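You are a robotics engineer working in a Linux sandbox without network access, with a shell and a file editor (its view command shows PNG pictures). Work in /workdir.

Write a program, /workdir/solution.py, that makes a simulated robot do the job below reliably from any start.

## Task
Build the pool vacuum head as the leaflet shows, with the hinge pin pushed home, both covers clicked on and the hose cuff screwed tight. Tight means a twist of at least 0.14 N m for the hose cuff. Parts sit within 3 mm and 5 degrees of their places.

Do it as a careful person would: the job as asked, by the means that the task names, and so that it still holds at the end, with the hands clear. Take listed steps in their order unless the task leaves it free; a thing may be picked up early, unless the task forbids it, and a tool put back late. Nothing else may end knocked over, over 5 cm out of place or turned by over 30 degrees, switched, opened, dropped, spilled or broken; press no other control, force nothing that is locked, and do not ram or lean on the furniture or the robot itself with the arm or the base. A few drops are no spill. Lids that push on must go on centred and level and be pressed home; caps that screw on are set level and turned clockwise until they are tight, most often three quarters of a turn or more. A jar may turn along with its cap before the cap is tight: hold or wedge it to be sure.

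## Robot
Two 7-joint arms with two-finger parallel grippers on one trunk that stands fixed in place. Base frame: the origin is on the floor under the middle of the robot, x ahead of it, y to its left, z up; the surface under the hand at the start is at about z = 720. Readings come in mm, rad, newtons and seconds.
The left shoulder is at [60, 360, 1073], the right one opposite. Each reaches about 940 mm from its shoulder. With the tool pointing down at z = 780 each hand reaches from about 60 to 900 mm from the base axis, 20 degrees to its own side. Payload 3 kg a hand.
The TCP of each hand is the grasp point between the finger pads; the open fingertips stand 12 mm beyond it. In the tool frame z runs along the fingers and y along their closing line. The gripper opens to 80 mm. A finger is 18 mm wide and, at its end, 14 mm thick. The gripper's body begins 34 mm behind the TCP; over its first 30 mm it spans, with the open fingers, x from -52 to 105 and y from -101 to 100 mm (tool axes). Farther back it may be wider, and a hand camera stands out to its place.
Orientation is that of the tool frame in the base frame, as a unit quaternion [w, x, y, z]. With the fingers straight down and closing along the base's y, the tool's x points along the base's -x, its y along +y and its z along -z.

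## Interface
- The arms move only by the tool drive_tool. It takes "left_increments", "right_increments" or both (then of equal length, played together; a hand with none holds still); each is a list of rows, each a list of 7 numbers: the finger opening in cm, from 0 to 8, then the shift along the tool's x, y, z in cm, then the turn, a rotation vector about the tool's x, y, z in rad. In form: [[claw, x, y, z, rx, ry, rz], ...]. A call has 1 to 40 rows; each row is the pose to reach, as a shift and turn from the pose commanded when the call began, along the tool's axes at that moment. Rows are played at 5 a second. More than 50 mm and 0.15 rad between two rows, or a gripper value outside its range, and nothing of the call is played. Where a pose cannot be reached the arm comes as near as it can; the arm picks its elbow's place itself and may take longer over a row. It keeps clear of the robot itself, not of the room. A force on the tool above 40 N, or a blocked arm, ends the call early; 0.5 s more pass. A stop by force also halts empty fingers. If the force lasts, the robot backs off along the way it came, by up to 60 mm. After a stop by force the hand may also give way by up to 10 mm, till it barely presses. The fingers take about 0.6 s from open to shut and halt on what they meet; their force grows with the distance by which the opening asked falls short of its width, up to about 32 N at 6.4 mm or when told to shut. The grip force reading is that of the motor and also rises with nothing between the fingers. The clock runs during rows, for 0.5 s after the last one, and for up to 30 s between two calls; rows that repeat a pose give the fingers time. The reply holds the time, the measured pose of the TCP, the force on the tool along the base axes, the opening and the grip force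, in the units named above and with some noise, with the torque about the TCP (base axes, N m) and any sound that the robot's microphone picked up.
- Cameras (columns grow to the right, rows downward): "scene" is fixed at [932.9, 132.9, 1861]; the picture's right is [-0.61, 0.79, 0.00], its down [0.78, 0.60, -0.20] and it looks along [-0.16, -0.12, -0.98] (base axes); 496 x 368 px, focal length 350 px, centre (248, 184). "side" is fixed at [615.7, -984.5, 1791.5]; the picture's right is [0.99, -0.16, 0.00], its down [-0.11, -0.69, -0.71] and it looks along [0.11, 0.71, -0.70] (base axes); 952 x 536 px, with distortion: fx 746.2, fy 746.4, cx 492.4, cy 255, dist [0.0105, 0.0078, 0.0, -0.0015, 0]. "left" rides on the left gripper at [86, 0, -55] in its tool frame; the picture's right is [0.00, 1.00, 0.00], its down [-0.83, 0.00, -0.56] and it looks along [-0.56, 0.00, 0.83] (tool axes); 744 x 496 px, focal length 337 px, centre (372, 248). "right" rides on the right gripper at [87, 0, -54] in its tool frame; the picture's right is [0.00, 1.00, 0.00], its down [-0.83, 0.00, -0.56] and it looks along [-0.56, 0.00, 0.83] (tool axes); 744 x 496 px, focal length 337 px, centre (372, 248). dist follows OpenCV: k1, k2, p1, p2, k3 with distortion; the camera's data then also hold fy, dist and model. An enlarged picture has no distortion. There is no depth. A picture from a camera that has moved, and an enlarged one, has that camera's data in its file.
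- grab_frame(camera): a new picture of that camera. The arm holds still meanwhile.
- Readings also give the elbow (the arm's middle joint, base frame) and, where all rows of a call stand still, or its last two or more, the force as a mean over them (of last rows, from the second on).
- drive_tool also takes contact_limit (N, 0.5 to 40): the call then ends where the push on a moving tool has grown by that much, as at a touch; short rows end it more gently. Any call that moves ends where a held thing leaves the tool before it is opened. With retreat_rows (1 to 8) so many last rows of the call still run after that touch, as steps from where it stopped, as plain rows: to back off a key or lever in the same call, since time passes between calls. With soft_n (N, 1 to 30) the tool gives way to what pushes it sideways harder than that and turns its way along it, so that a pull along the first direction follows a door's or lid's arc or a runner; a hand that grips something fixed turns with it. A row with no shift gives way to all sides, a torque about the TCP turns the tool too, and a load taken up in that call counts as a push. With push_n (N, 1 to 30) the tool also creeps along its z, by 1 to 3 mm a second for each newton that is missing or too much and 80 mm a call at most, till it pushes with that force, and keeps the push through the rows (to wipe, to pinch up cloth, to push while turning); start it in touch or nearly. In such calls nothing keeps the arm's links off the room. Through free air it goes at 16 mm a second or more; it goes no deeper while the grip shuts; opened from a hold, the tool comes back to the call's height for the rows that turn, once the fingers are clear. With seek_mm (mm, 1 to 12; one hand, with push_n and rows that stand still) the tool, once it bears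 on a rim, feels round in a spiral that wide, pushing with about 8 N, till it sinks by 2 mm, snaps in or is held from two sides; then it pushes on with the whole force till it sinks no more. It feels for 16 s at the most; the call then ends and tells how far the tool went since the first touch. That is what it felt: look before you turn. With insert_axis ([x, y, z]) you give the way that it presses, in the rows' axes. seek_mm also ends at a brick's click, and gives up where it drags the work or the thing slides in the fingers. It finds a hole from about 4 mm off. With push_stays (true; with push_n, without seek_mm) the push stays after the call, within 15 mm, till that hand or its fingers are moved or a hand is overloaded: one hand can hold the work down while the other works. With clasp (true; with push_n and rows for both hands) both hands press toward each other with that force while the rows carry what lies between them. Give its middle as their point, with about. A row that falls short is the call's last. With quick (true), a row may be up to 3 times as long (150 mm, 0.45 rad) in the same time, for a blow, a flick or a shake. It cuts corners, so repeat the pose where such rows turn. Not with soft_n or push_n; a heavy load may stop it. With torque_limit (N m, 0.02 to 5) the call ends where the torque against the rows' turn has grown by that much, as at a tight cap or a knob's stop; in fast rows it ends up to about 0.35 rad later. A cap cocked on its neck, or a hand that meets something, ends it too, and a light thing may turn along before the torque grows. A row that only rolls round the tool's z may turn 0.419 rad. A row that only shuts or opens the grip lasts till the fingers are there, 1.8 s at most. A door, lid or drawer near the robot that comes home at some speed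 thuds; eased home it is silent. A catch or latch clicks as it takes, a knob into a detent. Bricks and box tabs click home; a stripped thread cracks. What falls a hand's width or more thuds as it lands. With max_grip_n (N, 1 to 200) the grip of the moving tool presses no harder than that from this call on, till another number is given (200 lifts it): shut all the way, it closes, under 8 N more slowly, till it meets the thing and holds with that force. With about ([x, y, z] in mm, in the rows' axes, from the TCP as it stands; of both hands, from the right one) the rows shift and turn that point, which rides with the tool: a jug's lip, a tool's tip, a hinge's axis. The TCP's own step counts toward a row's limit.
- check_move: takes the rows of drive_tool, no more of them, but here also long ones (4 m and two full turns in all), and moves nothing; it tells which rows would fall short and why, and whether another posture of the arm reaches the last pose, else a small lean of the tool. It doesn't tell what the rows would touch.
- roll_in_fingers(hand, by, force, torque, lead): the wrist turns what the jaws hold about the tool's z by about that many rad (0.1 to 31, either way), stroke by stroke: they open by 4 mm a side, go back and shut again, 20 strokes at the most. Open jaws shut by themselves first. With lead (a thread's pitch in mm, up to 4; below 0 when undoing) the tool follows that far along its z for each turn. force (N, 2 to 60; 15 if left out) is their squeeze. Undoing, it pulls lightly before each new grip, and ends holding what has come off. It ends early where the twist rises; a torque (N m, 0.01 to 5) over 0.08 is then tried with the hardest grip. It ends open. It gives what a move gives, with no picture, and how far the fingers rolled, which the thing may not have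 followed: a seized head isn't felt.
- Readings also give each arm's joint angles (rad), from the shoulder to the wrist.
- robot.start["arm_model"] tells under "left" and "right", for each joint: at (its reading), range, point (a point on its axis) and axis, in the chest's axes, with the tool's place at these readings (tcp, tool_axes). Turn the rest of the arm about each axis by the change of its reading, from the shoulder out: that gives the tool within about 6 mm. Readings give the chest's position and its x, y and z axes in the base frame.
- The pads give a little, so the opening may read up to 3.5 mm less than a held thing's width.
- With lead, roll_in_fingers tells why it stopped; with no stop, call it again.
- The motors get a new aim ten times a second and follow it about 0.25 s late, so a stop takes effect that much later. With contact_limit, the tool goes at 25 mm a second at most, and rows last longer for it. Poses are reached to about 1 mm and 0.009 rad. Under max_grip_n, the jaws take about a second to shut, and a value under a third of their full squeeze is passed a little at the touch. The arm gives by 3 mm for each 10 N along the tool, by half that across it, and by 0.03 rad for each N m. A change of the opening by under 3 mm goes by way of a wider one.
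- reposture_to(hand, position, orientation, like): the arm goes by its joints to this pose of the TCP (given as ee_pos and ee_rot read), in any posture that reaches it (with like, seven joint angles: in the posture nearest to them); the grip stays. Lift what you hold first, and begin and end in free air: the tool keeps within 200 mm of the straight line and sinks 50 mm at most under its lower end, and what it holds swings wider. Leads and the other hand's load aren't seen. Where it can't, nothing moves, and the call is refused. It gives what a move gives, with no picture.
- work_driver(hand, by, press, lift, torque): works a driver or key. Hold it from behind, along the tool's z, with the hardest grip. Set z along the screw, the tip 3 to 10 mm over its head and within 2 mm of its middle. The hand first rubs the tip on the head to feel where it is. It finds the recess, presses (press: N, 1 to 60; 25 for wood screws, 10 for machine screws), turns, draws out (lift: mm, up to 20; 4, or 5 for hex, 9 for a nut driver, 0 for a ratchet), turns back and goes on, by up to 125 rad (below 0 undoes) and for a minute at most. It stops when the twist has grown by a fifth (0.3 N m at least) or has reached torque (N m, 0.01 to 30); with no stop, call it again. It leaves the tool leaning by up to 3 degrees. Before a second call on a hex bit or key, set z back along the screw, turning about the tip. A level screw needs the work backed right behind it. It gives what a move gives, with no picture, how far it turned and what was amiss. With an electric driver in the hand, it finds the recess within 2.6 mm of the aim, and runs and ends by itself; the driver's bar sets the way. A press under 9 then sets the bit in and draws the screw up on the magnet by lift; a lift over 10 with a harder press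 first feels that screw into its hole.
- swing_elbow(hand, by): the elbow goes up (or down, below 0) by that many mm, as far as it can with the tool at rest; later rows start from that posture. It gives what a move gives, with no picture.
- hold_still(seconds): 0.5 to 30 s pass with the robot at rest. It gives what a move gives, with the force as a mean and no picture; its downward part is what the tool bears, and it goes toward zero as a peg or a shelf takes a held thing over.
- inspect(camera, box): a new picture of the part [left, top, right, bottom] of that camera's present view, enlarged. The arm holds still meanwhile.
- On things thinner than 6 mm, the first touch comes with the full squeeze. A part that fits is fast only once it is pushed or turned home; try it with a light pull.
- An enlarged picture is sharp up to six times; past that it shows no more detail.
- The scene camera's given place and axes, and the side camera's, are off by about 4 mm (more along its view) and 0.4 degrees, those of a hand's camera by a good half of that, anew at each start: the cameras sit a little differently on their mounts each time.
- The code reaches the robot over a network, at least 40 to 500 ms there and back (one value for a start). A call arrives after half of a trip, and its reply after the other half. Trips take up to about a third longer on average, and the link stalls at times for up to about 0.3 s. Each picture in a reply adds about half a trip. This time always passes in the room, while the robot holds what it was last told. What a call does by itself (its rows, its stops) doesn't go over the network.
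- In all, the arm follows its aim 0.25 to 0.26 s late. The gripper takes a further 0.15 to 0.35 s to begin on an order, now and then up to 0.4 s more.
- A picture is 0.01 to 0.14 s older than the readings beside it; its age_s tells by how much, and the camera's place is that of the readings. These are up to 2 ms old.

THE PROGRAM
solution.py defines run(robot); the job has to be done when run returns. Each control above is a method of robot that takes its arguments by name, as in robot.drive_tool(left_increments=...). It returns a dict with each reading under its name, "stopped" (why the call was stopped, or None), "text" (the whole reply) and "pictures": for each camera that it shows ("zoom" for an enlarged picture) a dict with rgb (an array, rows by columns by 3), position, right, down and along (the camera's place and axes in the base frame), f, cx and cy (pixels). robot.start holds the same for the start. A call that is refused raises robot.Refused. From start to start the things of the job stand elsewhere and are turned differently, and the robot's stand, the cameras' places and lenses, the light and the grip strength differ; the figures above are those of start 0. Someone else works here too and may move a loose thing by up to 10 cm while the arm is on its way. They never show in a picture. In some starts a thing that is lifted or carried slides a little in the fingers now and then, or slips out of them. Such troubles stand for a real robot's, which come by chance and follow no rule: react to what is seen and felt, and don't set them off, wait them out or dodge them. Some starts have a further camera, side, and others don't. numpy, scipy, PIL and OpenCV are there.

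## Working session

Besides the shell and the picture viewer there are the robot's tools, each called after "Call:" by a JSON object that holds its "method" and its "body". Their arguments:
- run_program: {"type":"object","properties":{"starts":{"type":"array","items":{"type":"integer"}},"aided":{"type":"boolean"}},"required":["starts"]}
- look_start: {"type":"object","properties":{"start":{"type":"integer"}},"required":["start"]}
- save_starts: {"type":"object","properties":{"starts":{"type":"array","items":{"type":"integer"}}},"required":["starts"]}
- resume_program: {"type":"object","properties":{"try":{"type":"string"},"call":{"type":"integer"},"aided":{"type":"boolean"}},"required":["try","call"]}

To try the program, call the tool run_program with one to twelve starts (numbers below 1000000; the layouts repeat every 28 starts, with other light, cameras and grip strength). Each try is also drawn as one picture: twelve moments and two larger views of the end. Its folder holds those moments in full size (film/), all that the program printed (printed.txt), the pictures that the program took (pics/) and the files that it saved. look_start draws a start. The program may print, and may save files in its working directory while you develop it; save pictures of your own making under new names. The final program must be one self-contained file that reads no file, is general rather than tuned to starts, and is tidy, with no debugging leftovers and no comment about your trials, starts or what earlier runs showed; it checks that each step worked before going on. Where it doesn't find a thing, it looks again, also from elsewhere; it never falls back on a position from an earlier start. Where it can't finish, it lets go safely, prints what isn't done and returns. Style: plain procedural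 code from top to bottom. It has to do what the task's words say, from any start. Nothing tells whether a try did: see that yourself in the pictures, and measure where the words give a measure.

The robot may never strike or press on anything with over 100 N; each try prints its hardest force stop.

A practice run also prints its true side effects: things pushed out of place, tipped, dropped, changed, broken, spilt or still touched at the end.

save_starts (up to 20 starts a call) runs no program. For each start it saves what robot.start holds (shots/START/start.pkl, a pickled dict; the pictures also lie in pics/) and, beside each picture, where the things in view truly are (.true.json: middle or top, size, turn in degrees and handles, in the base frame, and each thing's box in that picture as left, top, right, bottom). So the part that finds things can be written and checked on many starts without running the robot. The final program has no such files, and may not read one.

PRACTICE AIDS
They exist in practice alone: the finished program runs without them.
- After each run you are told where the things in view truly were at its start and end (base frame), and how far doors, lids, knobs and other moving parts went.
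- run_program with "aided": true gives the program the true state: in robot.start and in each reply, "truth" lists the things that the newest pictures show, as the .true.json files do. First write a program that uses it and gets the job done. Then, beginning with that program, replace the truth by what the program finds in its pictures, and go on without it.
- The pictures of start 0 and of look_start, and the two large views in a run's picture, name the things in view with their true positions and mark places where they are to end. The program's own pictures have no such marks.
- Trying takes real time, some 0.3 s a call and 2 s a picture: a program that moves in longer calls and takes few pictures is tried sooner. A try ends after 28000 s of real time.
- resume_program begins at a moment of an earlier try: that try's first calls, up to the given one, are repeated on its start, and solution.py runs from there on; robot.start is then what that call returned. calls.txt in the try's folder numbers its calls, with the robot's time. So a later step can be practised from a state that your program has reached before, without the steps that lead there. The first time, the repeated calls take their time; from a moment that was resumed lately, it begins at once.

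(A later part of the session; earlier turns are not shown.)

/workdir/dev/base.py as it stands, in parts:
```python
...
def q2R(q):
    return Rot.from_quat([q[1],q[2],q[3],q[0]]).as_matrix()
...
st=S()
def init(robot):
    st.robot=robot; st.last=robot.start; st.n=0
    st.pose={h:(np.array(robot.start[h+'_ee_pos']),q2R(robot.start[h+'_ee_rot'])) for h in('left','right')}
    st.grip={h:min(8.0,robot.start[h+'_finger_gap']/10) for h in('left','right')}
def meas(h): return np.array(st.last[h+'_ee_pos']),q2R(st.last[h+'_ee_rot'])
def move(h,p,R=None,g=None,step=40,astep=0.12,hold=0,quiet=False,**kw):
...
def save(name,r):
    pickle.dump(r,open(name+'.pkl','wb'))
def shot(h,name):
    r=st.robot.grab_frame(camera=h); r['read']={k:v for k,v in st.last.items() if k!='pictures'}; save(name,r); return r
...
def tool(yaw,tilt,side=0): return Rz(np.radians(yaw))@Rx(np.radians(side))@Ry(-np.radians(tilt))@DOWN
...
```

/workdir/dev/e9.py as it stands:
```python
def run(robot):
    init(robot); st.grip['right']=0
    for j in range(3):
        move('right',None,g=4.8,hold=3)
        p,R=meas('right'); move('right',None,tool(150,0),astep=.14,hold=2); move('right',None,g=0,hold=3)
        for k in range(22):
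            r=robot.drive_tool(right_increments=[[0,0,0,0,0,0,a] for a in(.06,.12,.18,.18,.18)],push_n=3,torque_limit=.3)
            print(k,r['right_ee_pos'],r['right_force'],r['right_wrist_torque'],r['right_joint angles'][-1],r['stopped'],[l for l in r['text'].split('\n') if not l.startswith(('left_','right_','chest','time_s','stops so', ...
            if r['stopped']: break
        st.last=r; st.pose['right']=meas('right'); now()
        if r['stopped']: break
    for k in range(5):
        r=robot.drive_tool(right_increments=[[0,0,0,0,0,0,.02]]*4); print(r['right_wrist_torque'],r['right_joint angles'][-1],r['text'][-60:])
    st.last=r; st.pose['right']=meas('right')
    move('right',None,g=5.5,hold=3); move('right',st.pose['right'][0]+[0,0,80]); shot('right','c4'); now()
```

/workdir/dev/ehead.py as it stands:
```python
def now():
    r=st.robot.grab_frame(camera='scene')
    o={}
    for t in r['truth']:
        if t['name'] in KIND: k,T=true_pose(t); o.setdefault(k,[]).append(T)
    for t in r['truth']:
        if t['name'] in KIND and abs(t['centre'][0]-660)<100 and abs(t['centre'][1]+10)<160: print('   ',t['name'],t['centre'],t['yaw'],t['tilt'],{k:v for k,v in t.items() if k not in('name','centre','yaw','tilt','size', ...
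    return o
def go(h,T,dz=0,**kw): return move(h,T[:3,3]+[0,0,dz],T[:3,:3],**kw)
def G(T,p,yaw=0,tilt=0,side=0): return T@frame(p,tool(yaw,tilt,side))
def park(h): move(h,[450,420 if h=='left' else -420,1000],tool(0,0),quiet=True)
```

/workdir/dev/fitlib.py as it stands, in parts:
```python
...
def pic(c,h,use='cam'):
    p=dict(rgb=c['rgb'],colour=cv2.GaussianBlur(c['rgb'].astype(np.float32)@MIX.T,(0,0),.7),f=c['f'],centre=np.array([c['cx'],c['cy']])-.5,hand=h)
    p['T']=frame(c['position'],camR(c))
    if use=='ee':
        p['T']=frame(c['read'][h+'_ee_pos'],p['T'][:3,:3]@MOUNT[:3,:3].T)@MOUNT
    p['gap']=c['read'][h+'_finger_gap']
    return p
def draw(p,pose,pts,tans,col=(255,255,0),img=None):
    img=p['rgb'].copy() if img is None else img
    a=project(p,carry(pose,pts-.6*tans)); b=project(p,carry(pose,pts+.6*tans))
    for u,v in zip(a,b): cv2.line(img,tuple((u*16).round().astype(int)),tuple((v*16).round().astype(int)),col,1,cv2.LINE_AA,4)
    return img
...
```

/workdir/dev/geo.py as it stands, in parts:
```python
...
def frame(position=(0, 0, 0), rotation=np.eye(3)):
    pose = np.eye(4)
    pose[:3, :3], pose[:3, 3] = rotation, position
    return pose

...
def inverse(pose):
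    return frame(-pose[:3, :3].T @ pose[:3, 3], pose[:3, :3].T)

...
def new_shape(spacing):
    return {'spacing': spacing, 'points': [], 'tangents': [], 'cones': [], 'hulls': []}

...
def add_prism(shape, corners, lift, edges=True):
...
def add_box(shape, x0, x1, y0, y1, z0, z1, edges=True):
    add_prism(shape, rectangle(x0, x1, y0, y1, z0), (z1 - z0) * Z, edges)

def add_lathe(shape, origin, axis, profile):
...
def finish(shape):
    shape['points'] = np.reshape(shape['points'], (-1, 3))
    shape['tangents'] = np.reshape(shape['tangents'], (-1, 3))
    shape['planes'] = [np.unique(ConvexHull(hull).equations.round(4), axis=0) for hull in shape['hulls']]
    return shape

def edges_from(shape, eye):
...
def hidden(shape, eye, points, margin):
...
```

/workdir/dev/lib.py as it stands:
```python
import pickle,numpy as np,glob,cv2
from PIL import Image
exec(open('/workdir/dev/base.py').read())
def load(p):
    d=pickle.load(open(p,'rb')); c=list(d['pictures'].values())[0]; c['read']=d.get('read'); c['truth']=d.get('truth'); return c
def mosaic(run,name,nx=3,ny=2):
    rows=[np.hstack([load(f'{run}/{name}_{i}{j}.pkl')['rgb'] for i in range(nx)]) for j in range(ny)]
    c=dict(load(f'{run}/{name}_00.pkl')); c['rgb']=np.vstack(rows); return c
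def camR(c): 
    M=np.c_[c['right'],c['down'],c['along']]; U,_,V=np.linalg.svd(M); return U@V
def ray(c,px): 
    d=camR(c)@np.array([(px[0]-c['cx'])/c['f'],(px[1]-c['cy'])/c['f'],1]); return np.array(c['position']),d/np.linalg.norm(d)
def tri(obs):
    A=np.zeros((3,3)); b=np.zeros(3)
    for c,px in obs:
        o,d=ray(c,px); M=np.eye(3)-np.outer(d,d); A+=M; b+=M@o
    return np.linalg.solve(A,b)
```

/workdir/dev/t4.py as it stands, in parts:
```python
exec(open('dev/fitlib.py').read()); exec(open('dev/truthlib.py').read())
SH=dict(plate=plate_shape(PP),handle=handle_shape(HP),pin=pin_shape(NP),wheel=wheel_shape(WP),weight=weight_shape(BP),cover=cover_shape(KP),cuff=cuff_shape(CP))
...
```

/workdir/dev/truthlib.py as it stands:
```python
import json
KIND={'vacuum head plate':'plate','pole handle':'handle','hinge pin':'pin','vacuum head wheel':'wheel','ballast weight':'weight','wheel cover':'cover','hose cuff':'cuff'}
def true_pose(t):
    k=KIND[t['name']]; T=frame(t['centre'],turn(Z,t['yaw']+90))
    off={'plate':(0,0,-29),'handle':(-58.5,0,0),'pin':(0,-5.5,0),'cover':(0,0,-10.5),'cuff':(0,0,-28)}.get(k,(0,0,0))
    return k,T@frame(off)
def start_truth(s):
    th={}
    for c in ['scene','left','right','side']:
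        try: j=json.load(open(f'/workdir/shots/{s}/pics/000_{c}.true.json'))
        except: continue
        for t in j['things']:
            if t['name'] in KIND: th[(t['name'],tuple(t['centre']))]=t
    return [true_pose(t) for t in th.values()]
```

View /workdir/m0.png

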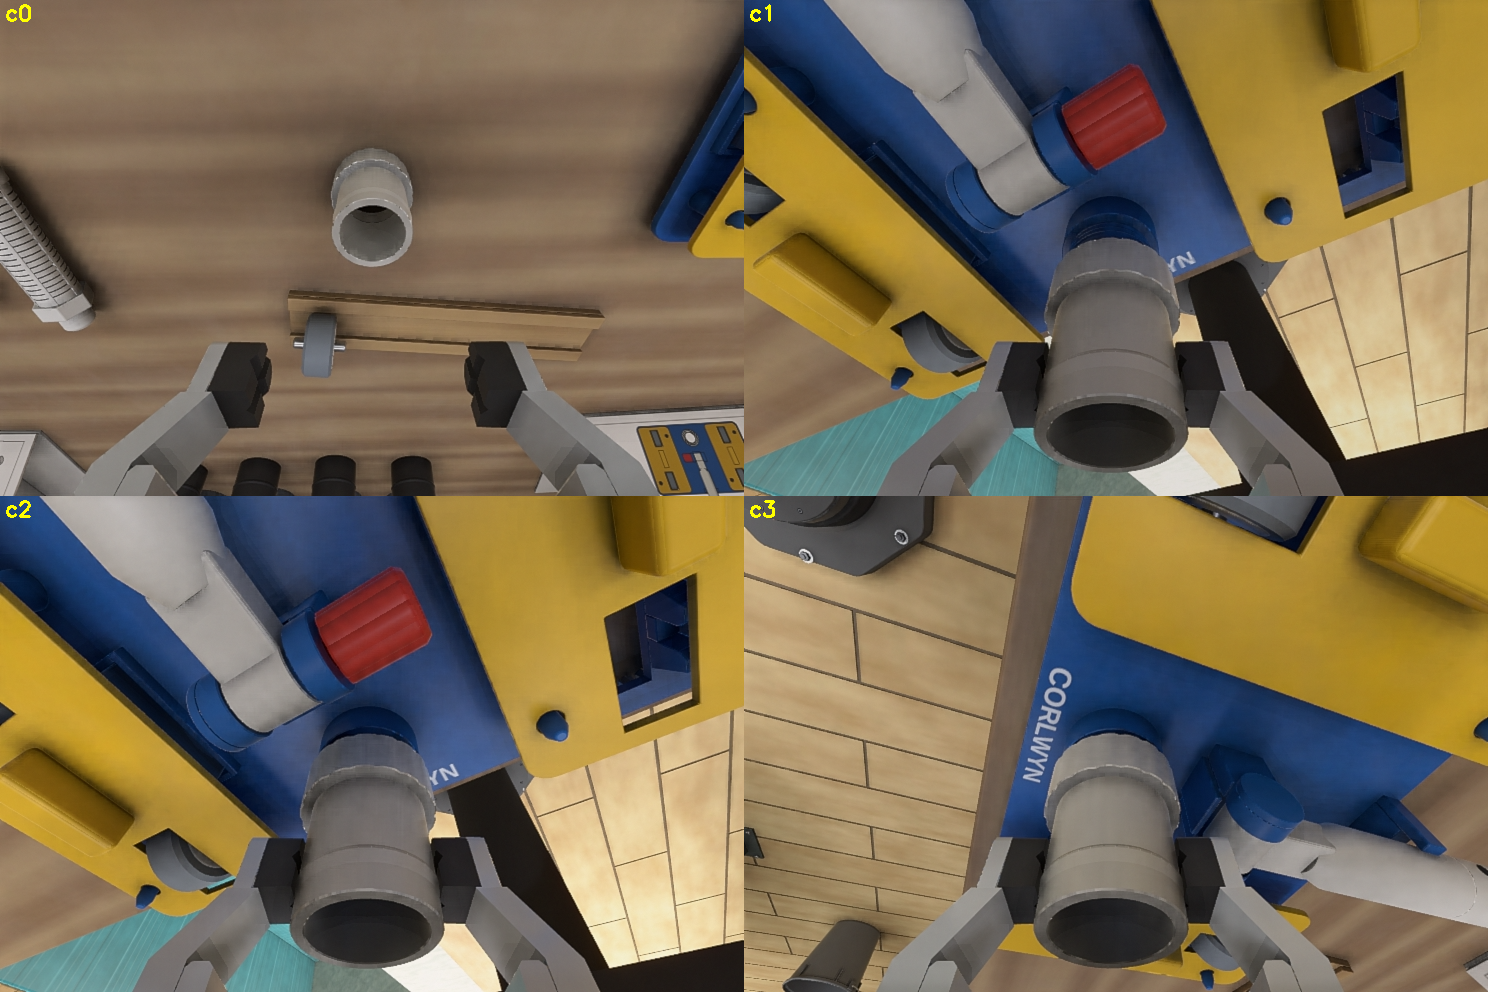

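```bash
cd /workdir; python - <<'EOF'
s=open('dev/e9.py').read()
s=s.replace("p,R=meas('right'); move('right',None,tool(150,0),astep=.14,hold=2); move('right',None,g=0,hold=3)",
"st.last=robot.drive_tool(right_increments=[[4.8,0,0,0,0,0,-.4*k] for k in (1,2,3,4,5,6,7,8,9,10,10,10)]); st.pose['right']=meas('right'); move('right',None,g=0,hold=3)")
s=s.replace("range(22)","range(20)").replace("r['text'][-60:]","r['text'][-160:].split('\\n')[-2:]")
open('dev/e9.py','w').write(s)
EOF
cat dev/base.py dev/geo.py dev/truthlib.py dev/ehead.py dev/e9.py | sed "s/and abs(t\['centre'\]\[0\]-660)<100/and KIND[t['name']] in('plate','cuff','pin')/" > solution.py
```

```text
(no output)
```

Call:
{"method": "resume_program", "body": {"try": "010_start3", "call": 225, "aided": true}}

```text
start 3: the program ran to its end; ended at 550 s after 81 calls; force stops 0; side effects: none; picture: runs/012_start3/film.png
truly, at the start (base frame, mm): vacuum head plate middle [741.0, 26.0, 749.0], turned -89.0 degrees; pole handle middle [648.0, -188.0, 733.0], turned -66.0 degrees; hinge pin middle [604.0, -304.0, 730.0], turned -64.0 degrees; vacuum head wheel middle [847.0, -189.0, 748.0], turned -96.0 degrees; ballast weight middle [619.0, 473.0, 728.0], turned -109.0 degrees; vacuum head wheel middle [841.0, -248.0, 748.0], turned -96.0 degrees; ballast weight middle [646.0, 359.0, 728.0], turned -96.0 degrees; vacuum head wheel middle [833.0, -308.0, 748.0], turned -96.0 degrees; ballast weight middle [670.0, 306.0, 728.0], turned -82.0 degrees; vacuum head wheel middle [830.0, -368.0, 748.0], turned -96.0 degrees; ballast weight middle [682.0, 238.0, 728.0], turned -66.0 degrees; wheel cover middle [892.0, 448.0, 730.0], turned -72.0 degrees; wheel cover middle [823.0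, 292.0, 730.0], turned -85.0 degrees; hose cuff middle [719.0, -334.0, 748.0], turned -66.0 degrees
truly, at the end (base frame, mm): vacuum head plate middle [663.0, -11.0, 749.0], turned -90.0 degrees; pole handle middle [722.0, -10.0, 766.0], turned -90.0 degrees; hinge pin middle [663.0, -26.0, 766.0], turned -91.0 degrees; vacuum head wheel middle [719.0, 90.0, 743.0], turned -90.0 degrees; ballast weight middle [664.0, 120.0, 742.0], turned -90.0 degrees; vacuum head wheel middle [609.0, 89.0, 743.0], turned -90.0 degrees; ballast weight middle [664.0, 58.0, 742.0], turned -91.0 degrees; vacuum head wheel middle [718.0, -111.0, 743.0], turned -90.0 degrees; ballast weight middle [663.0, -80.0, 742.0], turned -91.0 degrees; vacuum head wheel middle [830.0, -372.0, 748.0], turned -97.0 degrees; ballast weight middle [662.0, -142.0, 742.0], turned -91.0 degrees; wheel cover middle [664.0, 89.0, 763.0], turned -90.0 degrees; wheel cover middle [662.0, -111.0, 763.0], turned -90.0 degrees; hose cuff middle [611.0, -11.0, 779.0], turned -42.0 degrees; wheel rest middle [839.0, -278.0, 725.0], turned -95.0 degrees; leaflet middle [1047.0, 84.0, 853.0], turned -84.0 degrees
64 None []
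4 [610.8, -10.4, 792.5] [-0.3, 0.2, 2.8] [0.01, -0.02, -0.01] -1.698 None []
5 [610.9, -10.3, 792.4] [-0.5, -0.8, 3.0] [0.01, 0.03, 0.01] -1.532 None []
6 [610.9, -10.3, 792.3] [-0.7, -1.4, 5.1] [-0.02, 0.01, 0.02] -1.375 None []
7 [610.8, -10.4, 792.3] [1.6, 3.3, 1.7] [-0.01, 0.0, 0.02] -1.215 None []
8 [610.8, -10.4, 792.2] [1.1, 1.3, 4.4] [-0.04, 0.05, -0.03] -1.052 None []
9 [610.9, -10.4, 792.1] [1.0, 1.1, 4.6] [-0.01, 0.03, -0.02] -0.89 None []
10 [610.9, -10.5, 792.1] [1.9, 2.6, 1.5] [-0.03, 0.02, 0.05] -0.735 None []
11 [611.0, -10.5, 792.0] [0.1, 2.1, 4.8] [-0.04, 0.07, 0.0] -0.576 None []
12 [611.0, -10.5, 791.9] [1.2, 1.5, 4.6] [-0.03, 0.03, 0.01] -0.419 None []
13 [611.0, -10.6, 791.9] [1.1, -0.2, 4.2] [0.04, -0.01, -0.01] -0.262 None []
14 [611.1, -10.6, 791.8] [0.1, -0.2, 1.6] [0.04, 0.02, 0.0] -0.101 None []
15 [611.1, -10.7, 791.7] [0.0, -0.1, 2.6] [-0.04, 0.02, 0.04] 0.056 None []
16 [611.1, -10.8, 791.6] [0.1, 0.6, 3.1] [-0.04, 0.02, -0.03] 0.209 None []
17 [611.1, -10.8, 791.5] [-0.3, 0.8, 1.9] [0.0, 0.0, 0.04] 0.37 None []
18 [611.1, -10.9, 791.4] [0.1, 0.3, 3.7] [0.0, 0.04, 0.01] 0.52 None []
19 [611.1, -10.9, 791.4] [0.3, 0.5, 2.7] [-0.03, -0.01, 0.03] 0.679 None []
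    vacuum head plate [663.0, -11.0, 749.0] -90.0 0 {}
    hinge pin [663.0, -26.0, 766.0] -91.0 38 {}
    hose cuff [611.0, -11.0, 779.0] -36.0 0 {}
[-0.01, -0.04, 0.0] 0.695 ['chest axes: [[1.0, 0.0, 0.0], [0.0, 1.0, 0.0], [0.0, 0.0, 1.0]]', 'stops so far: 1, the hardest at 40 N']
[-0.02, -0.02, 0.05] 0.714 ['chest axes: [[1.0, 0.0, 0.0], [0.0, 1.0, 0.0], [0.0, 0.0, 1.0]]', 'stops so far: 1, the hardest at 40 N']
[0.03, 0.03, 0.03] 0.73 ['chest axes: [[1.0, 0.0, 0.0001], [0.0, 1.0, 0.0], [-0.0001, 0.0, 1.0]]', 'stops so far: 1, the hardest at 40 N']
[0.0, 0.0, 0.05] 0.749 ['chest axes: [[1.0, 0.0, 0.0], [0.0, 1.0, 0.0], [0.0, 0.0, 1.0]]', 'stops so far: 1, the hardest at 40 N']
[0.01, -0.04, 0.01] 0.764 ['chest axes: [[1.0, 0.0, 0.0], [0.0, 1.0, 0.0], [0.0, 0.0, 1.0]]', 'stops so far: 1, the hardest at 40 N']
right -> [611.1 -10.9 791.3] err [ 0.  -0.1  0. ] ang 0.0  F [0.8, 0.2, -0.3] T [0.03, 0.0, 0.02] gap 55.7 0.1 ['stops so far: 1, the hardest at 40 N']
right -> [611.1 -11.  871.3] err [ 0.2  -1.45 -0.9 ] ang 0.0  F [0.4, 0.1, -0.8] T [-0.02, 0.01, 0.02] gap 55.7 0.1 ['stops so far: 1, the hardest at 40 N']
    vacuum head plate [663.0, -11.0, 749.0] -90.0 0 {}
    hinge pin [663.0, -26.0, 766.0] -91.0 38 {}
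    hose cuff [611.0, -11.0, 779.0] -42.0 0 {}
```

```bash
cd /workdir; cut -c1-190 runs/012_start3/printed.txt | head -60
```

```text
right -> [610.4  -9.9 799.7] err [0. 0. 0.] ang 0.0  F [0.3, -0.5, -0.6] T [0.02, 0.03, 0.01] gap 48.4 0.0 ['stops so far: 1, the hardest at 40 N']
right -> [611.1 -10.5 798.7] err [ 0.  -0.2 -0.1] ang 0.002  F [0.4, 0.4, 0.6] T [0.0, -0.02, 0.01] gap 37.3 28.8 ['stops so far: 1, the hardest at 40 N']
0 [611.1, -10.7, 798.5] [-1.3, -0.3, 1.9] [-0.01, 0.03, -0.04] -1.595 None []
1 [611.0, -10.8, 798.4] [-1.3, -1.3, 2.7] [0.02, 0.02, 0.03] -1.431 None []
2 [611.0, -10.9, 798.4] [-0.4, -0.6, 2.8] [-0.01, 0.01, -0.02] -1.272 None []
3 [610.9, -10.9, 798.3] [-0.7, -0.4, 3.1] [-0.03, 0.02, 0.01] -1.108 None []
4 [610.8, -11.0, 798.2] [-0.8, 0.7, 2.3] [-0.02, 0.04, 0.0] -0.944 None []
5 [610.6, -11.2, 798.3] [-0.9, -0.4, 3.2] [-0.05, 0.01, -0.01] -0.785 None []
6 [610.5, -11.2, 798.2] [-0.8, -0.1, 3.5] [-0.01, 0.02, 0.0] -0.625 None []
7 [610.5, -11.2, 798.1] [-1.2, -0.5, 2.5] [-0.08, -0.16, -0.01] -0.464 None []
8 [610.3, -11.1, 798.1] [0.7, -0.3, 4.2] [0.01, 0.03, 0.02] -0.304 None []
9 [610.3, -11.1, 798.0] [-0.6, -0.8, 2.9] [0.01, 0.02, -0.03] -0.15 None []
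10 [610.2, -11.0, 797.9] [-1.3, 0.0, 2.3] [-0.11, -0.22, -0.05] 0.007 None []
11 [610.2, -11.0, 797.8] [-2.7, 0.7, 2.9] [0.0, 0.01, 0.0] 0.168 None []
12 [610.1, -10.9, 797.6] [-2.0, 0.9, 3.8] [-0.03, 0.01, 0.03] 0.323 None []
13 [610.1, -10.8, 797.5] [-2.3, 0.2, 3.0] [-0.04, -0.04, -0.02] 0.48 None []
14 [610.1, -10.7, 797.5] [-3.4, 0.1, 3.7] [-0.03, -0.01, -0.01] 0.641 None []
15 [610.2, -10.6, 797.4] [-3.5, -0.5, 2.8] [-0.01, 0.02, 0.0] 0.798 None []
16 [610.2, -10.6, 797.3] [-3.6, 0.8, 1.3] [-0.15, 0.11, 0.01] 0.949 None []
17 [610.5, -10.5, 797.2] [-1.6, -0.2, 4.3] [-0.04, 0.04, -0.03] 1.108 None []
18 [610.5, -10.4, 797.1] [-0.2, 0.7, 3.2] [0.0, -0.03, -0.03] 1.265 None []
19 [610.6, -10.4, 797.1] [2.2, 1.9, 2.5] [-0.05, 0.03, 0.0] 1.421 None []
    vacuum head plate [663.0, -11.0, 749.0] -90.0 0 {}
    hinge pin [663.0, -25.0, 766.0] -91.0 38 {}
    hose cuff [611.0, -11.0, 782.0] 17.0 0 {}
right -> [610.6 -10.4 797.1] err [-0.1  0.  -1.5] ang 0.0  F [-0.3, 0.3, 0.1] T [0.06, -0.01, -0.01] gap 48.5 0.0 ['stops so far: 1, the hardest at 40 N']
right -> [610.8 -10.7 795.6] err [0.  0.1 0.1] ang 0.0028  F [-0.8, 0.3, 0.8] T [0.0, -0.02, -0.02] gap 36.5 28.7 ['stops so far: 1, the hardest at 40 N']
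0 [610.8, -10.6, 795.6] [-2.3, -0.9, 4.8] [-0.05, 0.05, 0.02] -1.976 None []
1 [610.8, -10.5, 795.5] [0.1, 0.0, 2.7] [-0.01, 0.01, 0.01] -1.815 None []
2 [610.8, -10.5, 795.4] [0.4, -1.3, 3.2] [0.0, 0.01, 0.04] -1.648 None []
3 [610.8, -10.5, 795.3] [0.2, -0.5, 2.7] [0.0, 0.0, 0.02] -1.489 None []
4 [610.9, -10.4, 795.3] [-0.5, -1.7, 2.3] [-0.01, 0.04, 0.0] -1.323 None []
5 [610.9, -10.4, 795.2] [-0.9, -0.4, 3.9] [0.02, 0.0, 0.0] -1.162 None []
6 [610.9, -10.4, 795.1] [-0.6, 0.2, 2.0] [0.02, 0.01, 0.0] -0.998 None []
7 [611.0, -10.5, 795.1] [-0.9, -0.3, 2.4] [-0.01, 0.0, -0.01] -0.845 None []
8 [611.0, -10.5, 795.0] [-0.9, -0.2, 4.1] [-0.03, 0.01, -0.01] -0.682 None []
9 [611.0, -10.5, 794.9] [-2.1, -1.2, 4.8] [0.01, 0.04, -0.01] -0.525 None []
10 [611.0, -10.5, 794.8] [-0.2, -0.4, 3.9] [-0.04, 0.01, 0.01] -0.365 None []
11 [611.1, -10.5, 794.7] [0.6, 0.6, 3.9] [-0.03, 0.07, 0.01] -0.206 None []
12 [611.1, -10.6, 794.7] [-0.2, 0.4, 2.7] [-0.04, 0.03, 0.02] -0.047 None []
13 [611.1, -10.6, 794.6] [-0.2, 0.9, 2.0] [0.02, 0.04, -0.01] 0.108 None []
14 [611.0, -10.6, 794.5] [-0.4, -0.7, 3.1] [-0.01, -0.02, -0.02] 0.269 None []
15 [611.1, -10.6, 794.4] [-0.5, -0.5, 3.3] [-0.02, 0.01, -0.01] 0.422 None []
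16 [611.1, -10.7, 794.3] [-0.4, -0.2, 2.4] [-0.01, -0.04, -0.01] 0.576 None []
17 [611.1, -10.7, 794.2] [-0.9, 0.3, 3.2] [-0.01, 0.05, -0.01] 0.735 None []
18 [611.1, -10.7, 794.1] [-0.6, -0.8, 2.4] [-0.01, 0.05, -0.03] 0.892 None []
19 [611.1, -10.8, 794.1] [-0.5, 0.5, 3.2] [0.01, 0.0, 0.0] 1.051 None []
    vacuum head plate [663.0, -11.0, 749.0] -90.0 0 {}
    hinge pin [663.0, -26.0, 766.0] -91.0 38 {}
    hose cuff [611.0, -11.0, 781.0] 170.0 0 {}
right -> [611.1 -10.8 794.1] err [ 0.2  0.  -1.2] ang 0.0  F [-0.4, -0.1, -0.3] T [-0.03, 0.0, -0.01] gap 48.4 0.0 ['stops so far: 1, the hardest at 40 N']
right -> [610.7 -10.6 792.8] err [ 0.1 -0.1  0.1] ang 0.0  F [-0.6, -0.7, 0.1] T [0.01, -0.02, -0.03] gap 37.6 29.1 ['stops so far: 1, the hardest at 40 N']
0 [610.8, -10.6, 792.8] [0.3, -0.2, 2.8] [-0.02, 0.02, 0.01] -2.354 None []
1 [610.8, -10.6, 792.7] [0.2, -0.3, 2.6] [0.01, 0.01, 0.0] -2.19 None []
2 [610.8, -10.5, 792.6] [0.7, -1.1, 3.1] [0.03, 0.01, 0.04] -2.026 None []
3 [610.8, -10.4, 792.5] [0.5, -1.7, 3.4] [-0.01, 0.02, 0.01] -1.864 None []
4 [610.8, -10.4, 792.5] [-0.3, 0.2, 2.8] [0.01, -0.02, -0.01] -1.698 None []
5 [610.9, -10.3, 792.4] [-0.5, -0.8, 3.0] [0.01, 0.03, 0.01] -1.532 None []
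6 [610.9, -10.3, 792.3] [-0.7, -1.4, 5.1] [-0.02, 0.01, 0.02] -1.375 None []
7 [610.8, -10.4, 792.3] [1.6, 3.3, 1.7] [-0.01, 0.0, 0.02] -1.215 None []
```

```bash
cd /workdir; tail -6 runs/012_start3/calls.txt; cat > dev/e10.py <<'EOF'
def run(robot):
    init(robot); st.grip['right']=0
    for j in range(2):
        move('right',None,g=4.8,hold=3)
        st.last=robot.drive_tool(right_increments=[[4.8,0,0,0,0,0,-.4*k] for k in (1,2,3,4,5,6,7,8,9,9,9)]); st.pose['right']=meas('right'); move('right',None,g=0,hold=3)
        for k in range(40):
            r=robot.drive_tool(right_increments=[[0,0,0,.004,0,0,a] for a in(.05,.1,.1,.1,.1)],torque_limit=.3)
            t=r['right_wrist_torque'][2]
            if k%5==0 or abs(t)>.05 or r['stopped']: print(k,r['right_ee_pos'],r['right_force'],r['right_wrist_torque'],r['right_joint angles'][-1],r['stopped'],[l for l in r['text'].split('\n') if not l.startswith(('left_','right_','chest','time_s','stops so','right joints'))])
            if r['stopped'] or abs(t)>.4: break
        st.last=r; st.pose['right']=meas('right'); now()
        if r['stopped'] or abs(t)>.4: break
    for k in range(12):
        r=robot.drive_tool(right_increments=[[0,0,0,0,0,0,.01]]*4); print(r['right_wrist_torque'],r['right_joint angles'][-1],[l for l in r['text'].split('\n') if 'heard' in l])
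    now()
    st.last=r; st.pose['right']=meas('right')
    move('right',None,g=5.5,hold=3); move('right',st.pose['right'][0]+[0,0,80]); shot('right','c4'); now()
EOF
cat dev/base.py dev/geo.py dev/truthlib.py dev/ehead.py dev/e10.py | sed "s/and abs(t\['centre'\]\[0\]-660)<100/and KIND[t['name']] in('plate','cuff','pin')/" > solution.py
```

```text
301 544.7 s drive_tool
302 546.3 s drive_tool
303 548.2 s drive_tool
304 549.4 s drive_tool
305 549.8 s grab_frame
306 550.1 s grab_frame
```

Call:
{"method": "resume_program", "body": {"try": "012_start3", "call": 302, "aided": true}}

```text
start 3: the program ran to its end; ended at 651 s after 59 calls; force stops 0; side effects: none; picture: runs/013_start3/film.png
truly, at the start (base frame, mm): vacuum head plate middle [741.0, 26.0, 749.0], turned -89.0 degrees; pole handle middle [648.0, -188.0, 733.0], turned -66.0 degrees; hinge pin middle [604.0, -304.0, 730.0], turned -64.0 degrees; vacuum head wheel middle [847.0, -189.0, 748.0], turned -96.0 degrees; ballast weight middle [619.0, 473.0, 728.0], turned -109.0 degrees; vacuum head wheel middle [841.0, -248.0, 748.0], turned -96.0 degrees; ballast weight middle [646.0, 359.0, 728.0], turned -96.0 degrees; vacuum head wheel middle [833.0, -308.0, 748.0], turned -96.0 degrees; ballast weight middle [670.0, 306.0, 728.0], turned -82.0 degrees; vacuum head wheel middle [830.0, -368.0, 748.0], turned -96.0 degrees; ballast weight middle [682.0, 238.0, 728.0], turned -66.0 degrees; wheel cover middle [892.0, 448.0, 730.0], turned -72.0 degrees; wheel cover middle [823.0, 292.0, 730.0], turned -85.0 degrees; hose cuff middle [719.0, -334.0, 748.0], turned -66.0 degrees
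truly, at the end (base frame, mm): vacuum head plate middle [567.0, -36.0, 749.0], turned 117.0 degrees; pole handle middle [515.0, -63.0, 765.0], turned 118.0 degrees; hinge pin middle [560.0, -22.0, 765.0], turned 117.0 degrees; vacuum head wheel middle [564.0, -150.0, 743.0], turned 117.0 degrees; ballast weight middle [627.0, -152.0, 742.0], turned 118.0 degrees; vacuum head wheel middle [661.0, -99.0, 743.0], turned 117.0 degrees; ballast weight middle [598.0, -98.0, 742.0], turned 117.0 degrees; vacuum head wheel middle [472.0, 27.0, 742.0], turned 117.0 degrees; vacuum head wheel middle [830.0, -372.0, 748.0], turned -97.0 degrees; ballast weight middle [506.0, 80.0, 742.0], turned 117.0 degrees; wheel cover middle [612.0, -124.0, 763.0], turned 118.0 degrees; wheel cover middle [521.0, 53.0, 762.0], turned 118.0 degrees; hose cuff middle [613.0, -12.0, 778.0], turned 111.0 degrees; wheel rest middle [839.0, -278.0, 725.0], turned -95.0 degrees; leaflet middle [1047.0, 84.0, 853.0], turned -84.0 degrees
0.03, 0.14] -0.637 None []
20 [611.8, -12.0, 790.2] [2.1, -1.5, 0.9] [0.02, 0.01, 0.2] -0.553 None []
21 [610.7, -10.8, 790.4] [-0.3, -0.6, 0.2] [0.01, -0.01, 0.18] -0.464 None []
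22 [610.9, -11.4, 790.4] [0.7, -1.6, -0.1] [0.01, -0.01, 0.23] -0.377 None []
23 [610.6, -10.6, 790.4] [-0.8, 1.0, 1.0] [0.02, -0.03, 0.33] -0.291 None []
24 [611.1, -11.9, 790.2] [0.5, -2.0, 0.0] [0.01, 0.0, 0.17] -0.201 None []
25 [611.3, -11.4, 790.4] [1.8, 1.4, -0.6] [0.0, -0.01, 0.24] -0.115 None []
26 [611.0, -12.1, 790.3] [1.5, -1.9, 1.0] [0.04, -0.03, 0.21] -0.023 None []
27 [611.2, -10.4, 790.3] [0.9, -0.6, 0.2] [-0.02, -0.04, 0.16] 0.061 None []
28 [611.3, -10.9, 790.3] [0.8, -0.4, -0.5] [0.0, -0.03, 0.25] 0.143 None []
29 [611.0, -11.4, 790.3] [0.0, 0.2, 0.0] [0.01, 0.03, 0.3] 0.232 None []
30 [611.4, -11.7, 790.3] [2.9, -1.2, -0.7] [0.02, 0.0, 0.32] 0.319 None []
31 [610.9, -11.2, 790.3] [0.4, -0.6, 0.3] [0.02, -0.04, 0.3] 0.407 None []
32 [611.0, -11.5, 790.3] [-0.3, 1.2, -0.1] [-0.02, 0.01, 0.38] 0.489 None []
33 [610.9, -11.2, 790.3] [-1.4, -0.4, 0.4] [-0.01, -0.01, 0.23] 0.581 None []
34 [611.0, -11.0, 790.3] [0.4, 0.5, 0.1] [-0.01, -0.05, 0.22] 0.668 None []
35 [611.2, -11.3, 790.3] [-0.7, -3.1, -0.5] [-0.02, -0.01, 0.16] 0.757 None []
36 [611.4, -11.1, 790.3] [1.4, -1.6, -0.5] [-0.06, 0.0, 0.39] 0.84 None []
37 [610.8, -10.9, 790.3] [-0.1, -1.7, 0.2] [0.0, 0.02, 0.49] 0.923 None []
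    vacuum head plate [569.0, -40.0, 749.0] 124.0 0 {}
    hinge pin [561.0, -28.0, 765.0] 123.0 38 {}
    hose cuff [612.0, -11.0, 778.0] 118.0 0 {}
[0.0, 0.01, 0.55] 0.925 []
[0.02, 0.01, 0.58] 0.935 []
[-0.04, 0.03, 0.39] 0.949 []
[-0.02, 0.01, 0.43] 0.955 []
[0.0, 0.01, 0.39] 0.967 []
[-0.01, 0.01, 0.46] 0.969 []
[-0.16, -0.01, 0.41] 0.979 []
[-0.03, 0.02, 0.45] 0.99 []
[0.02, 0.0, 0.43] 1.002 []
[0.03, 0.02, 0.53] 1.004 []
[-0.03, 0.03, 0.48] 1.014 []
[0.03, -0.06, 0.5] 1.025 []
    vacuum head plate [567.0, -36.0, 749.0] 117.0 0 {}
    hinge pin [560.0, -22.0, 765.0] 117.0 38 {}
    hose cuff [613.0, -12.0, 779.0] 111.0 0 {}
right -> [611.3 -11.1 790.6] err [ 0.   0.  -0.1] ang 0.0078  F [0.0, 0.1, 0.3] T [0.0, 0.0, 0.02] gap 54.6 0.0 ['stops so far: 1, the hardest at 40 N']
right -> [611.3 -11.1 870.6] err [-0.5  -0.4  -0.25] ang 0.0044  F [0.4, 0.7, -0.4] T [-0.01, 0.02, 0.0] gap 54.6 0.1 ['stops so far: 1, the hardest at 40 N']
    vacuum head plate [567.0, -36.0, 749.0] 117.0 0 {}
    hinge pin [560.0, -22.0, 765.0] 117.0 38 {}
    hose cuff [613.0, -12.0, 778.0] 111.0 0 {}
```

```bash
cd /workdir; cut -c1-290 runs/013_start3/printed.txt | head -60
```

```text
right -> [611.2 -10.9 791.1] err [ 0.  -0.1 -1.1] ang 0.0  F [-0.1, -0.5, 0.4] T [-0.01, 0.01, 0.01] gap 47.4 0.0 ['stops so far: 1, the hardest at 40 N']
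right -> [611.2 -10.9 790.7] err [0.  0.1 0. ] ang 0.002  F [0.6, -0.3, -0.2] T [-0.02, -0.01, 0.01] gap 37.6 28.7 ['stops so far: 1, the hardest at 40 N']
0 [611.2, -10.9, 790.7] [-0.3, 0.4, -0.5] [0.02, -0.01, -0.02] -2.354 None []
5 [611.1, -11.3, 790.4] [0.5, -0.6, 0.0] [-0.02, 0.0, 0.07] -1.887 None []
6 [611.1, -11.3, 790.4] [0.2, 0.7, 0.5] [0.03, -0.01, 0.15] -1.796 None []
7 [611.1, -11.4, 790.3] [-0.5, 0.2, 0.0] [-0.03, -0.02, 0.14] -1.709 None []
8 [611.4, -11.5, 790.5] [0.0, 0.5, 0.2] [-0.04, 0.02, 0.19] -1.621 None []
9 [611.1, -10.5, 790.4] [0.0, 1.1, -0.1] [0.05, 0.0, 0.34] -1.534 None []
10 [611.1, -10.5, 790.4] [-2.4, 0.0, -0.3] [0.02, -0.03, 0.23] -1.438 None []
11 [611.6, -11.6, 790.2] [1.8, -2.2, 0.1] [0.01, 0.0, 0.12] -1.347 None []
12 [611.1, -10.3, 790.5] [-1.5, 1.7, 0.3] [0.04, 0.02, 0.32] -1.267 None []
13 [611.3, -11.7, 790.4] [0.5, -0.9, -0.8] [0.02, -0.03, 0.25] -1.173 None []
14 [610.3, -10.4, 790.1] [-0.3, 2.9, -0.8] [-0.03, 0.0, 0.3] -1.084 None []
15 [611.3, -11.6, 790.3] [-0.2, -3.1, -0.5] [-0.02, -0.01, 0.2] -0.993 None []
16 [610.2, -10.2, 790.2] [-2.5, 0.2, 0.5] [0.0, -0.01, 0.28] -0.908 None []
17 [610.8, -11.3, 790.4] [-0.7, 0.4, 0.3] [0.03, 0.01, 0.36] -0.82 None []
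18 [611.1, -11.8, 790.4] [-1.7, -1.9, -0.1] [-0.02, 0.02, 0.16] -0.728 None []
19 [611.0, -10.7, 790.2] [-0.7, 1.5, 1.5] [0.01, 0.03, 0.14] -0.637 None []
20 [611.8, -12.0, 790.2] [2.1, -1.5, 0.9] [0.02, 0.01, 0.2] -0.553 None []
21 [610.7, -10.8, 790.4] [-0.3, -0.6, 0.2] [0.01, -0.01, 0.18] -0.464 None []
22 [610.9, -11.4, 790.4] [0.7, -1.6, -0.1] [0.01, -0.01, 0.23] -0.377 None []
23 [610.6, -10.6, 790.4] [-0.8, 1.0, 1.0] [0.02, -0.03, 0.33] -0.291 None []
24 [611.1, -11.9, 790.2] [0.5, -2.0, 0.0] [0.01, 0.0, 0.17] -0.201 None []
25 [611.3, -11.4, 790.4] [1.8, 1.4, -0.6] [0.0, -0.01, 0.24] -0.115 None []
26 [611.0, -12.1, 790.3] [1.5, -1.9, 1.0] [0.04, -0.03, 0.21] -0.023 None []
27 [611.2, -10.4, 790.3] [0.9, -0.6, 0.2] [-0.02, -0.04, 0.16] 0.061 None []
28 [611.3, -10.9, 790.3] [0.8, -0.4, -0.5] [0.0, -0.03, 0.25] 0.143 None []
29 [611.0, -11.4, 790.3] [0.0, 0.2, 0.0] [0.01, 0.03, 0.3] 0.232 None []
30 [611.4, -11.7, 790.3] [2.9, -1.2, -0.7] [0.02, 0.0, 0.32] 0.319 None []
31 [610.9, -11.2, 790.3] [0.4, -0.6, 0.3] [0.02, -0.04, 0.3] 0.407 None []
32 [611.0, -11.5, 790.3] [-0.3, 1.2, -0.1] [-0.02, 0.01, 0.38] 0.489 None []
33 [610.9, -11.2, 790.3] [-1.4, -0.4, 0.4] [-0.01, -0.01, 0.23] 0.581 None []
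34 [611.0, -11.0, 790.3] [0.4, 0.5, 0.1] [-0.01, -0.05, 0.22] 0.668 None []
35 [611.2, -11.3, 790.3] [-0.7, -3.1, -0.5] [-0.02, -0.01, 0.16] 0.757 None []
36 [611.4, -11.1, 790.3] [1.4, -1.6, -0.5] [-0.06, 0.0, 0.39] 0.84 None []
37 [610.8, -10.9, 790.3] [-0.1, -1.7, 0.2] [0.0, 0.02, 0.49] 0.923 None []
    vacuum head plate [569.0, -40.0, 749.0] 124.0 0 {}
    hinge pin [561.0, -28.0, 765.0] 123.0 38 {}
    hose cuff [612.0, -11.0, 778.0] 118.0 0 {}
[0.0, 0.01, 0.55] 0.925 []
[0.02, 0.01, 0.58] 0.935 []
[-0.04, 0.03, 0.39] 0.949 []
[-0.02, 0.01, 0.43] 0.955 []
[0.0, 0.01, 0.39] 0.967 []
[-0.01, 0.01, 0.46] 0.969 []
[-0.16, -0.01, 0.41] 0.979 []
[-0.03, 0.02, 0.45] 0.99 []
[0.02, 0.0, 0.43] 1.002 []
[0.03, 0.02, 0.53] 1.004 []
[-0.03, 0.03, 0.48] 1.014 []
[0.03, -0.06, 0.5] 1.025 []
    vacuum head plate [567.0, -36.0, 749.0] 117.0 0 {}
    hinge pin [560.0, -22.0, 765.0] 117.0 38 {}
    hose cuff [613.0, -12.0, 779.0] 111.0 0 {}
right -> [611.3 -11.1 790.6] err [ 0.   0.  -0.1] ang 0.0078  F [0.0, 0.1, 0.3] T [0.0, 0.0, 0.02] gap 54.6 0.0 ['stops so far: 1, the hardest at 40 N']
right -> [611.3 -11.1 870.6] err [-0.5  -0.4  -0.25] ang 0.0044  F [0.4, 0.7, -0.4] T [-0.01, 0.02, 0.0] gap 54.6 0.1 ['stops so far: 1, the hardest at 40 N']
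    vacuum head plate [567.0, -36.0, 749.0] 117.0 0 {}
    hinge pin [560.0, -22.0, 765.0] 117.0 38 {}
    hose cuff [613.0, -12.0, 778.0] 111.0 0 {}
```

```bash
cd /workdir; cat > dev/e11.py <<'EOF'
def pr(k,r): print(k,r['right_ee_pos'],r['right_force'],r['right_wrist_torque'],r['right_joint angles'][-1],r['stopped'],[l for l in r['text'].split('\n') if not l.startswith(('left_','right_','chest','time_s','stops so','right joints'))])
def run(robot):
    init(robot); st.grip['right']=0
    pr('back',robot.drive_tool(right_increments=[[0,0,0,0,0,0,-.1*k] for k in list(range(1,16))+[15]*3],push_n=2))
    pr('push',robot.drive_tool(right_increments=[[0,0,0,0,0,0,0]]*6,push_n=18))
    for k in range(3):
        r=robot.drive_tool(right_increments=[[0,0,0,0,0,0,a] for a in(.1,.2,.3,.4,.4,.4,.4)],push_n=18); pr(k,r)
    now()
    r=robot.drive_tool(right_increments=[[0,0,0,0,0,0,.08*a] for a in range(1,22)],push_n=18,torque_limit=.35); pr('t',r)
    pr('hold',robot.hold_still(seconds=1))
    now()
    for k in range(6):
        r=robot.drive_tool(right_increments=[[0,0,0,0,0,0,.03]]*5,push_n=18); pr(k,r)
    now()
    st.last=r; st.pose['right']=meas('right')
    move('right',None,g=5.5,hold=3); move('right',st.pose['right'][0]+[0,0,80]); shot('right','c4'); now()
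EOF
cat dev/base.py dev/geo.py dev/truthlib.py dev/ehead.py dev/e11.py | sed "s/and abs(t\['centre'\]\[0\]-660)<100/and KIND[t['name']] in('plate','cuff','pin')/" > solution.py
```

```text
(no output)
```

Call:
{"method": "resume_program", "body": {"try": "012_start3", "call": 302, "aided": true}}

```text
start 3: the program ran to its end; ended at 583 s after 20 calls; force stops 0; side effects: none; picture: runs/014_start3/film.png
truly, at the start (base frame, mm): vacuum head plate middle [741.0, 26.0, 749.0], turned -89.0 degrees; pole handle middle [648.0, -188.0, 733.0], turned -66.0 degrees; hinge pin middle [604.0, -304.0, 730.0], turned -64.0 degrees; vacuum head wheel middle [847.0, -189.0, 748.0], turned -96.0 degrees; ballast weight middle [619.0, 473.0, 728.0], turned -109.0 degrees; vacuum head wheel middle [841.0, -248.0, 748.0], turned -96.0 degrees; ballast weight middle [646.0, 359.0, 728.0], turned -96.0 degrees; vacuum head wheel middle [833.0, -308.0, 748.0], turned -96.0 degrees; ballast weight middle [670.0, 306.0, 728.0], turned -82.0 degrees; vacuum head wheel middle [830.0, -368.0, 748.0], turned -96.0 degrees; ballast weight middle [682.0, 238.0, 728.0], turned -66.0 degrees; wheel cover middle [892.0, 448.0, 730.0], turned -72.0 degrees; wheel cover middle [823.0, 292.0, 730.0], turned -85.0 degrees; hose cuff middle [719.0, -334.0, 748.0], turned -66.0 degrees
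truly, at the end (base frame, mm): vacuum head plate middle [665.0, -10.0, 749.0], turned -91.0 degrees; pole handle middle [723.0, -10.0, 766.0], turned -90.0 degrees; hinge pin middle [664.0, -25.0, 766.0], turned -91.0 degrees; vacuum head wheel middle [721.0, 90.0, 743.0], turned -90.0 degrees; ballast weight middle [667.0, 121.0, 742.0], turned -90.0 degrees; vacuum head wheel middle [612.0, 90.0, 743.0], turned -91.0 degrees; vacuum head wheel middle [719.0, -111.0, 743.0], turned -91.0 degrees; ballast weight middle [664.0, -79.0, 742.0], turned -91.0 degrees; vacuum head wheel middle [830.0, -372.0, 748.0], turned -97.0 degrees; ballast weight middle [663.0, -141.0, 742.0], turned -91.0 degrees; wheel cover middle [666.0, 90.0, 763.0], turned -90.0 degrees; wheel cover middle [663.0, -110.0, 763.0], turned -90.0 degrees; hose cuff middle [613.0, -9.0, 778.0], turned -97.0 degrees; wheel rest middle [839.0, -278.0, 725.0], turned -95.0 degrees; leaflet middle [1047.0, 84.0, 853.0], turned -84.0 degrees
back [611.1, -10.8, 791.7] [-0.2, 0.7, 2.8] [-0.03, 0.03, -0.02] -0.546 None []
push [611.1, -10.7, 791.7] [-7.4, -5.2, 18.9] [-0.04, 0.14, -0.04] -0.546 None []
0 [611.3, -10.6, 791.4] [-7.3, -4.8, 19.6] [-0.04, 0.11, -0.02] -0.201 None []
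1 [611.6, -10.6, 791.2] [-7.4, -4.7, 19.2] [0.0, -0.19, 0.01] 0.145 None []
2 [611.6, -10.6, 790.9] [-3.8, -2.5, 18.4] [-0.21, -0.04, 0.04] 0.492 None []
    vacuum head plate [663.0, -11.0, 749.0] -90.0 0 {}
    hinge pin [663.0, -26.0, 765.0] -91.0 38 {}
    hose cuff [611.0, -11.0, 779.0] -24.0 0 {}
t [611.5, -10.4, 790.1] [1.4, 0.7, 0.1] [-0.01, -0.09, -0.06] 1.585 stopped in row 17 (right hand): the torque grew by the amount asked; the commanded pose is now the measured one ['stopped in row 17 (right hand): the torque grew by the amount asked; the commanded pose is now the measured one']
hold [611.5, -10.4, 790.1] [-0.3, -0.4, -0.3] [0.01, -0.08, -0.08] 1.585 None []
    vacuum head plate [663.0, -11.0, 749.0] -90.0 0 {}
    hinge pin [663.0, -25.0, 766.0] -91.0 38 {}
    hose cuff [611.0, -10.0, 778.0] -95.0 0 {}
0 [612.4, -10.2, 790.1] [-5.4, -2.6, 17.2] [-0.1, 0.17, 0.24] 1.6 None []
1 [612.5, -10.2, 789.9] [-5.9, -2.4, 16.9] [-0.13, 0.13, 0.42] 1.618 None []
2 [612.6, -10.5, 789.4] [-5.5, -1.4, 17.8] [-0.1, 0.21, 0.36] 1.648 None []
3 [613.1, -10.1, 788.9] [-4.2, -1.8, 19.2] [-0.11, 0.2, 0.37] 1.674 None []
4 [613.1, -10.0, 788.4] [-4.1, -2.7, 18.8] [-0.1, 0.12, 0.34] 1.696 None []
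5 [613.0, -10.2, 788.2] [-3.1, -2.7, 15.9] [-0.1, 0.13, 0.33] 1.73 None []
    vacuum head plate [665.0, -10.0, 749.0] -91.0 0 {}
    hinge pin [664.0, -25.0, 765.0] -91.0 38 {}
    hose cuff [613.0, -9.0, 778.0] -97.0 0 {}
right -> [613.  -10.2 788.2] err [-0.1  0.   0. ] ang 0.0  F [0.7, -0.2, -0.1] T [0.0, -0.01, 0.0] gap 55.5 0.0 ['stops so far: 1, the hardest at 40 N']
right -> [613.  -10.2 868.2] err [-0.65 -1.6  -9.5 ] ang 0.013  F [-0.3, -0.4, -0.1] T [0.02, -0.01, 0.01] gap 55.5 0.0 ['stops so far: 1, the hardest at 40 N']
    vacuum head plate [665.0, -10.0, 749.0] -91.0 0 {}
    hinge pin [664.0, -25.0, 766.0] -91.0 38 {}
    hose cuff [613.0, -9.0, 778.0] -97.0 0 {}
```

```bash
cd /workdir; cut -c1-330 runs/014_start3/printed.txt | head -60
```

```text
back [611.1, -10.8, 791.7] [-0.2, 0.7, 2.8] [-0.03, 0.03, -0.02] -0.546 None []
push [611.1, -10.7, 791.7] [-7.4, -5.2, 18.9] [-0.04, 0.14, -0.04] -0.546 None []
0 [611.3, -10.6, 791.4] [-7.3, -4.8, 19.6] [-0.04, 0.11, -0.02] -0.201 None []
1 [611.6, -10.6, 791.2] [-7.4, -4.7, 19.2] [0.0, -0.19, 0.01] 0.145 None []
2 [611.6, -10.6, 790.9] [-3.8, -2.5, 18.4] [-0.21, -0.04, 0.04] 0.492 None []
    vacuum head plate [663.0, -11.0, 749.0] -90.0 0 {}
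    hinge pin [663.0, -26.0, 765.0] -91.0 38 {}
    hose cuff [611.0, -11.0, 779.0] -24.0 0 {}
t [611.5, -10.4, 790.1] [1.4, 0.7, 0.1] [-0.01, -0.09, -0.06] 1.585 stopped in row 17 (right hand): the torque grew by the amount asked; the commanded pose is now the measured one ['stopped in row 17 (right hand): the torque grew by the amount asked; the commanded pose is now the measured one']
hold [611.5, -10.4, 790.1] [-0.3, -0.4, -0.3] [0.01, -0.08, -0.08] 1.585 None []
    vacuum head plate [663.0, -11.0, 749.0] -90.0 0 {}
    hinge pin [663.0, -25.0, 766.0] -91.0 38 {}
    hose cuff [611.0, -10.0, 778.0] -95.0 0 {}
0 [612.4, -10.2, 790.1] [-5.4, -2.6, 17.2] [-0.1, 0.17, 0.24] 1.6 None []
1 [612.5, -10.2, 789.9] [-5.9, -2.4, 16.9] [-0.13, 0.13, 0.42] 1.618 None []
2 [612.6, -10.5, 789.4] [-5.5, -1.4, 17.8] [-0.1, 0.21, 0.36] 1.648 None []
3 [613.1, -10.1, 788.9] [-4.2, -1.8, 19.2] [-0.11, 0.2, 0.37] 1.674 None []
4 [613.1, -10.0, 788.4] [-4.1, -2.7, 18.8] [-0.1, 0.12, 0.34] 1.696 None []
5 [613.0, -10.2, 788.2] [-3.1, -2.7, 15.9] [-0.1, 0.13, 0.33] 1.73 None []
    vacuum head plate [665.0, -10.0, 749.0] -91.0 0 {}
    hinge pin [664.0, -25.0, 765.0] -91.0 38 {}
    hose cuff [613.0, -9.0, 778.0] -97.0 0 {}
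right -> [613.  -10.2 788.2] err [-0.1  0.   0. ] ang 0.0  F [0.7, -0.2, -0.1] T [0.0, -0.01, 0.0] gap 55.5 0.0 ['stops so far: 1, the hardest at 40 N']
right -> [613.  -10.2 868.2] err [-0.65 -1.6  -9.5 ] ang 0.013  F [-0.3, -0.4, -0.1] T [0.02, -0.01, 0.01] gap 55.5 0.0 ['stops so far: 1, the hardest at 40 N']
    vacuum head plate [665.0, -10.0, 749.0] -91.0 0 {}
    hinge pin [664.0, -25.0, 766.0] -91.0 38 {}
    hose cuff [613.0, -9.0, 778.0] -97.0 0 {}
```

```bash
cd /workdir; cat > dev/t6.py <<'EOF'
exec(open('dev/fitlib.py').read())
ims=[]
for n in ['g0','g1']:
    c=mosaic('runs/006_start3',n,2,3); p=pic(c,'left')
    T=frame(c['read']['right_ee_pos'],q2R(c['read']['right_ee_rot']))
    s=new_shape(2)
    add_box(s,-30,30,-102,102,-105,-35); add_box(s,-53,-28,-35,35,-105,-48); add_box(s,30,108,-24,24,-105,-46)
    add_lathe(s,(0,0,0),Z,[(-105,55),(-250,55)])
    for k in(-1,1):
        add_box(s,-9,9,k*40,k*54,-10,12)
        add_prism(s,[(-11,k*(40+a),b) for a,b in[(6,-8),(14,-4),(28,-27),(28,-40),(12,-40)]],22*X)
    finish(s)
    pose=inverse(p['T'])@T
    pts,t=edges_from(s,inverse(pose)[:3,3]); k=~hidden(s,inverse(pose)[:3,3],pts,-.1)
    ims.append(cv2.resize(draw(p,pose,pts[k],t[k],(255,0,0)),None,fx=.6,fy=.6,interpolation=cv2.INTER_AREA))
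Image.fromarray(np.hstack(ims)).save('m0.png')
import json,glob
for s in range(0,28,3):
    for t in json.load(open(f'shots/{s}/pics/000_scene.true.json'))['things']:
        if 'leaflet' in t['name'] or 'coupl' in t['name']: print(s,t['name'],t['centre'],t['size'],t['yaw'])
EOF
python dev/t6.py | head -20
```

```text
(no output)
```

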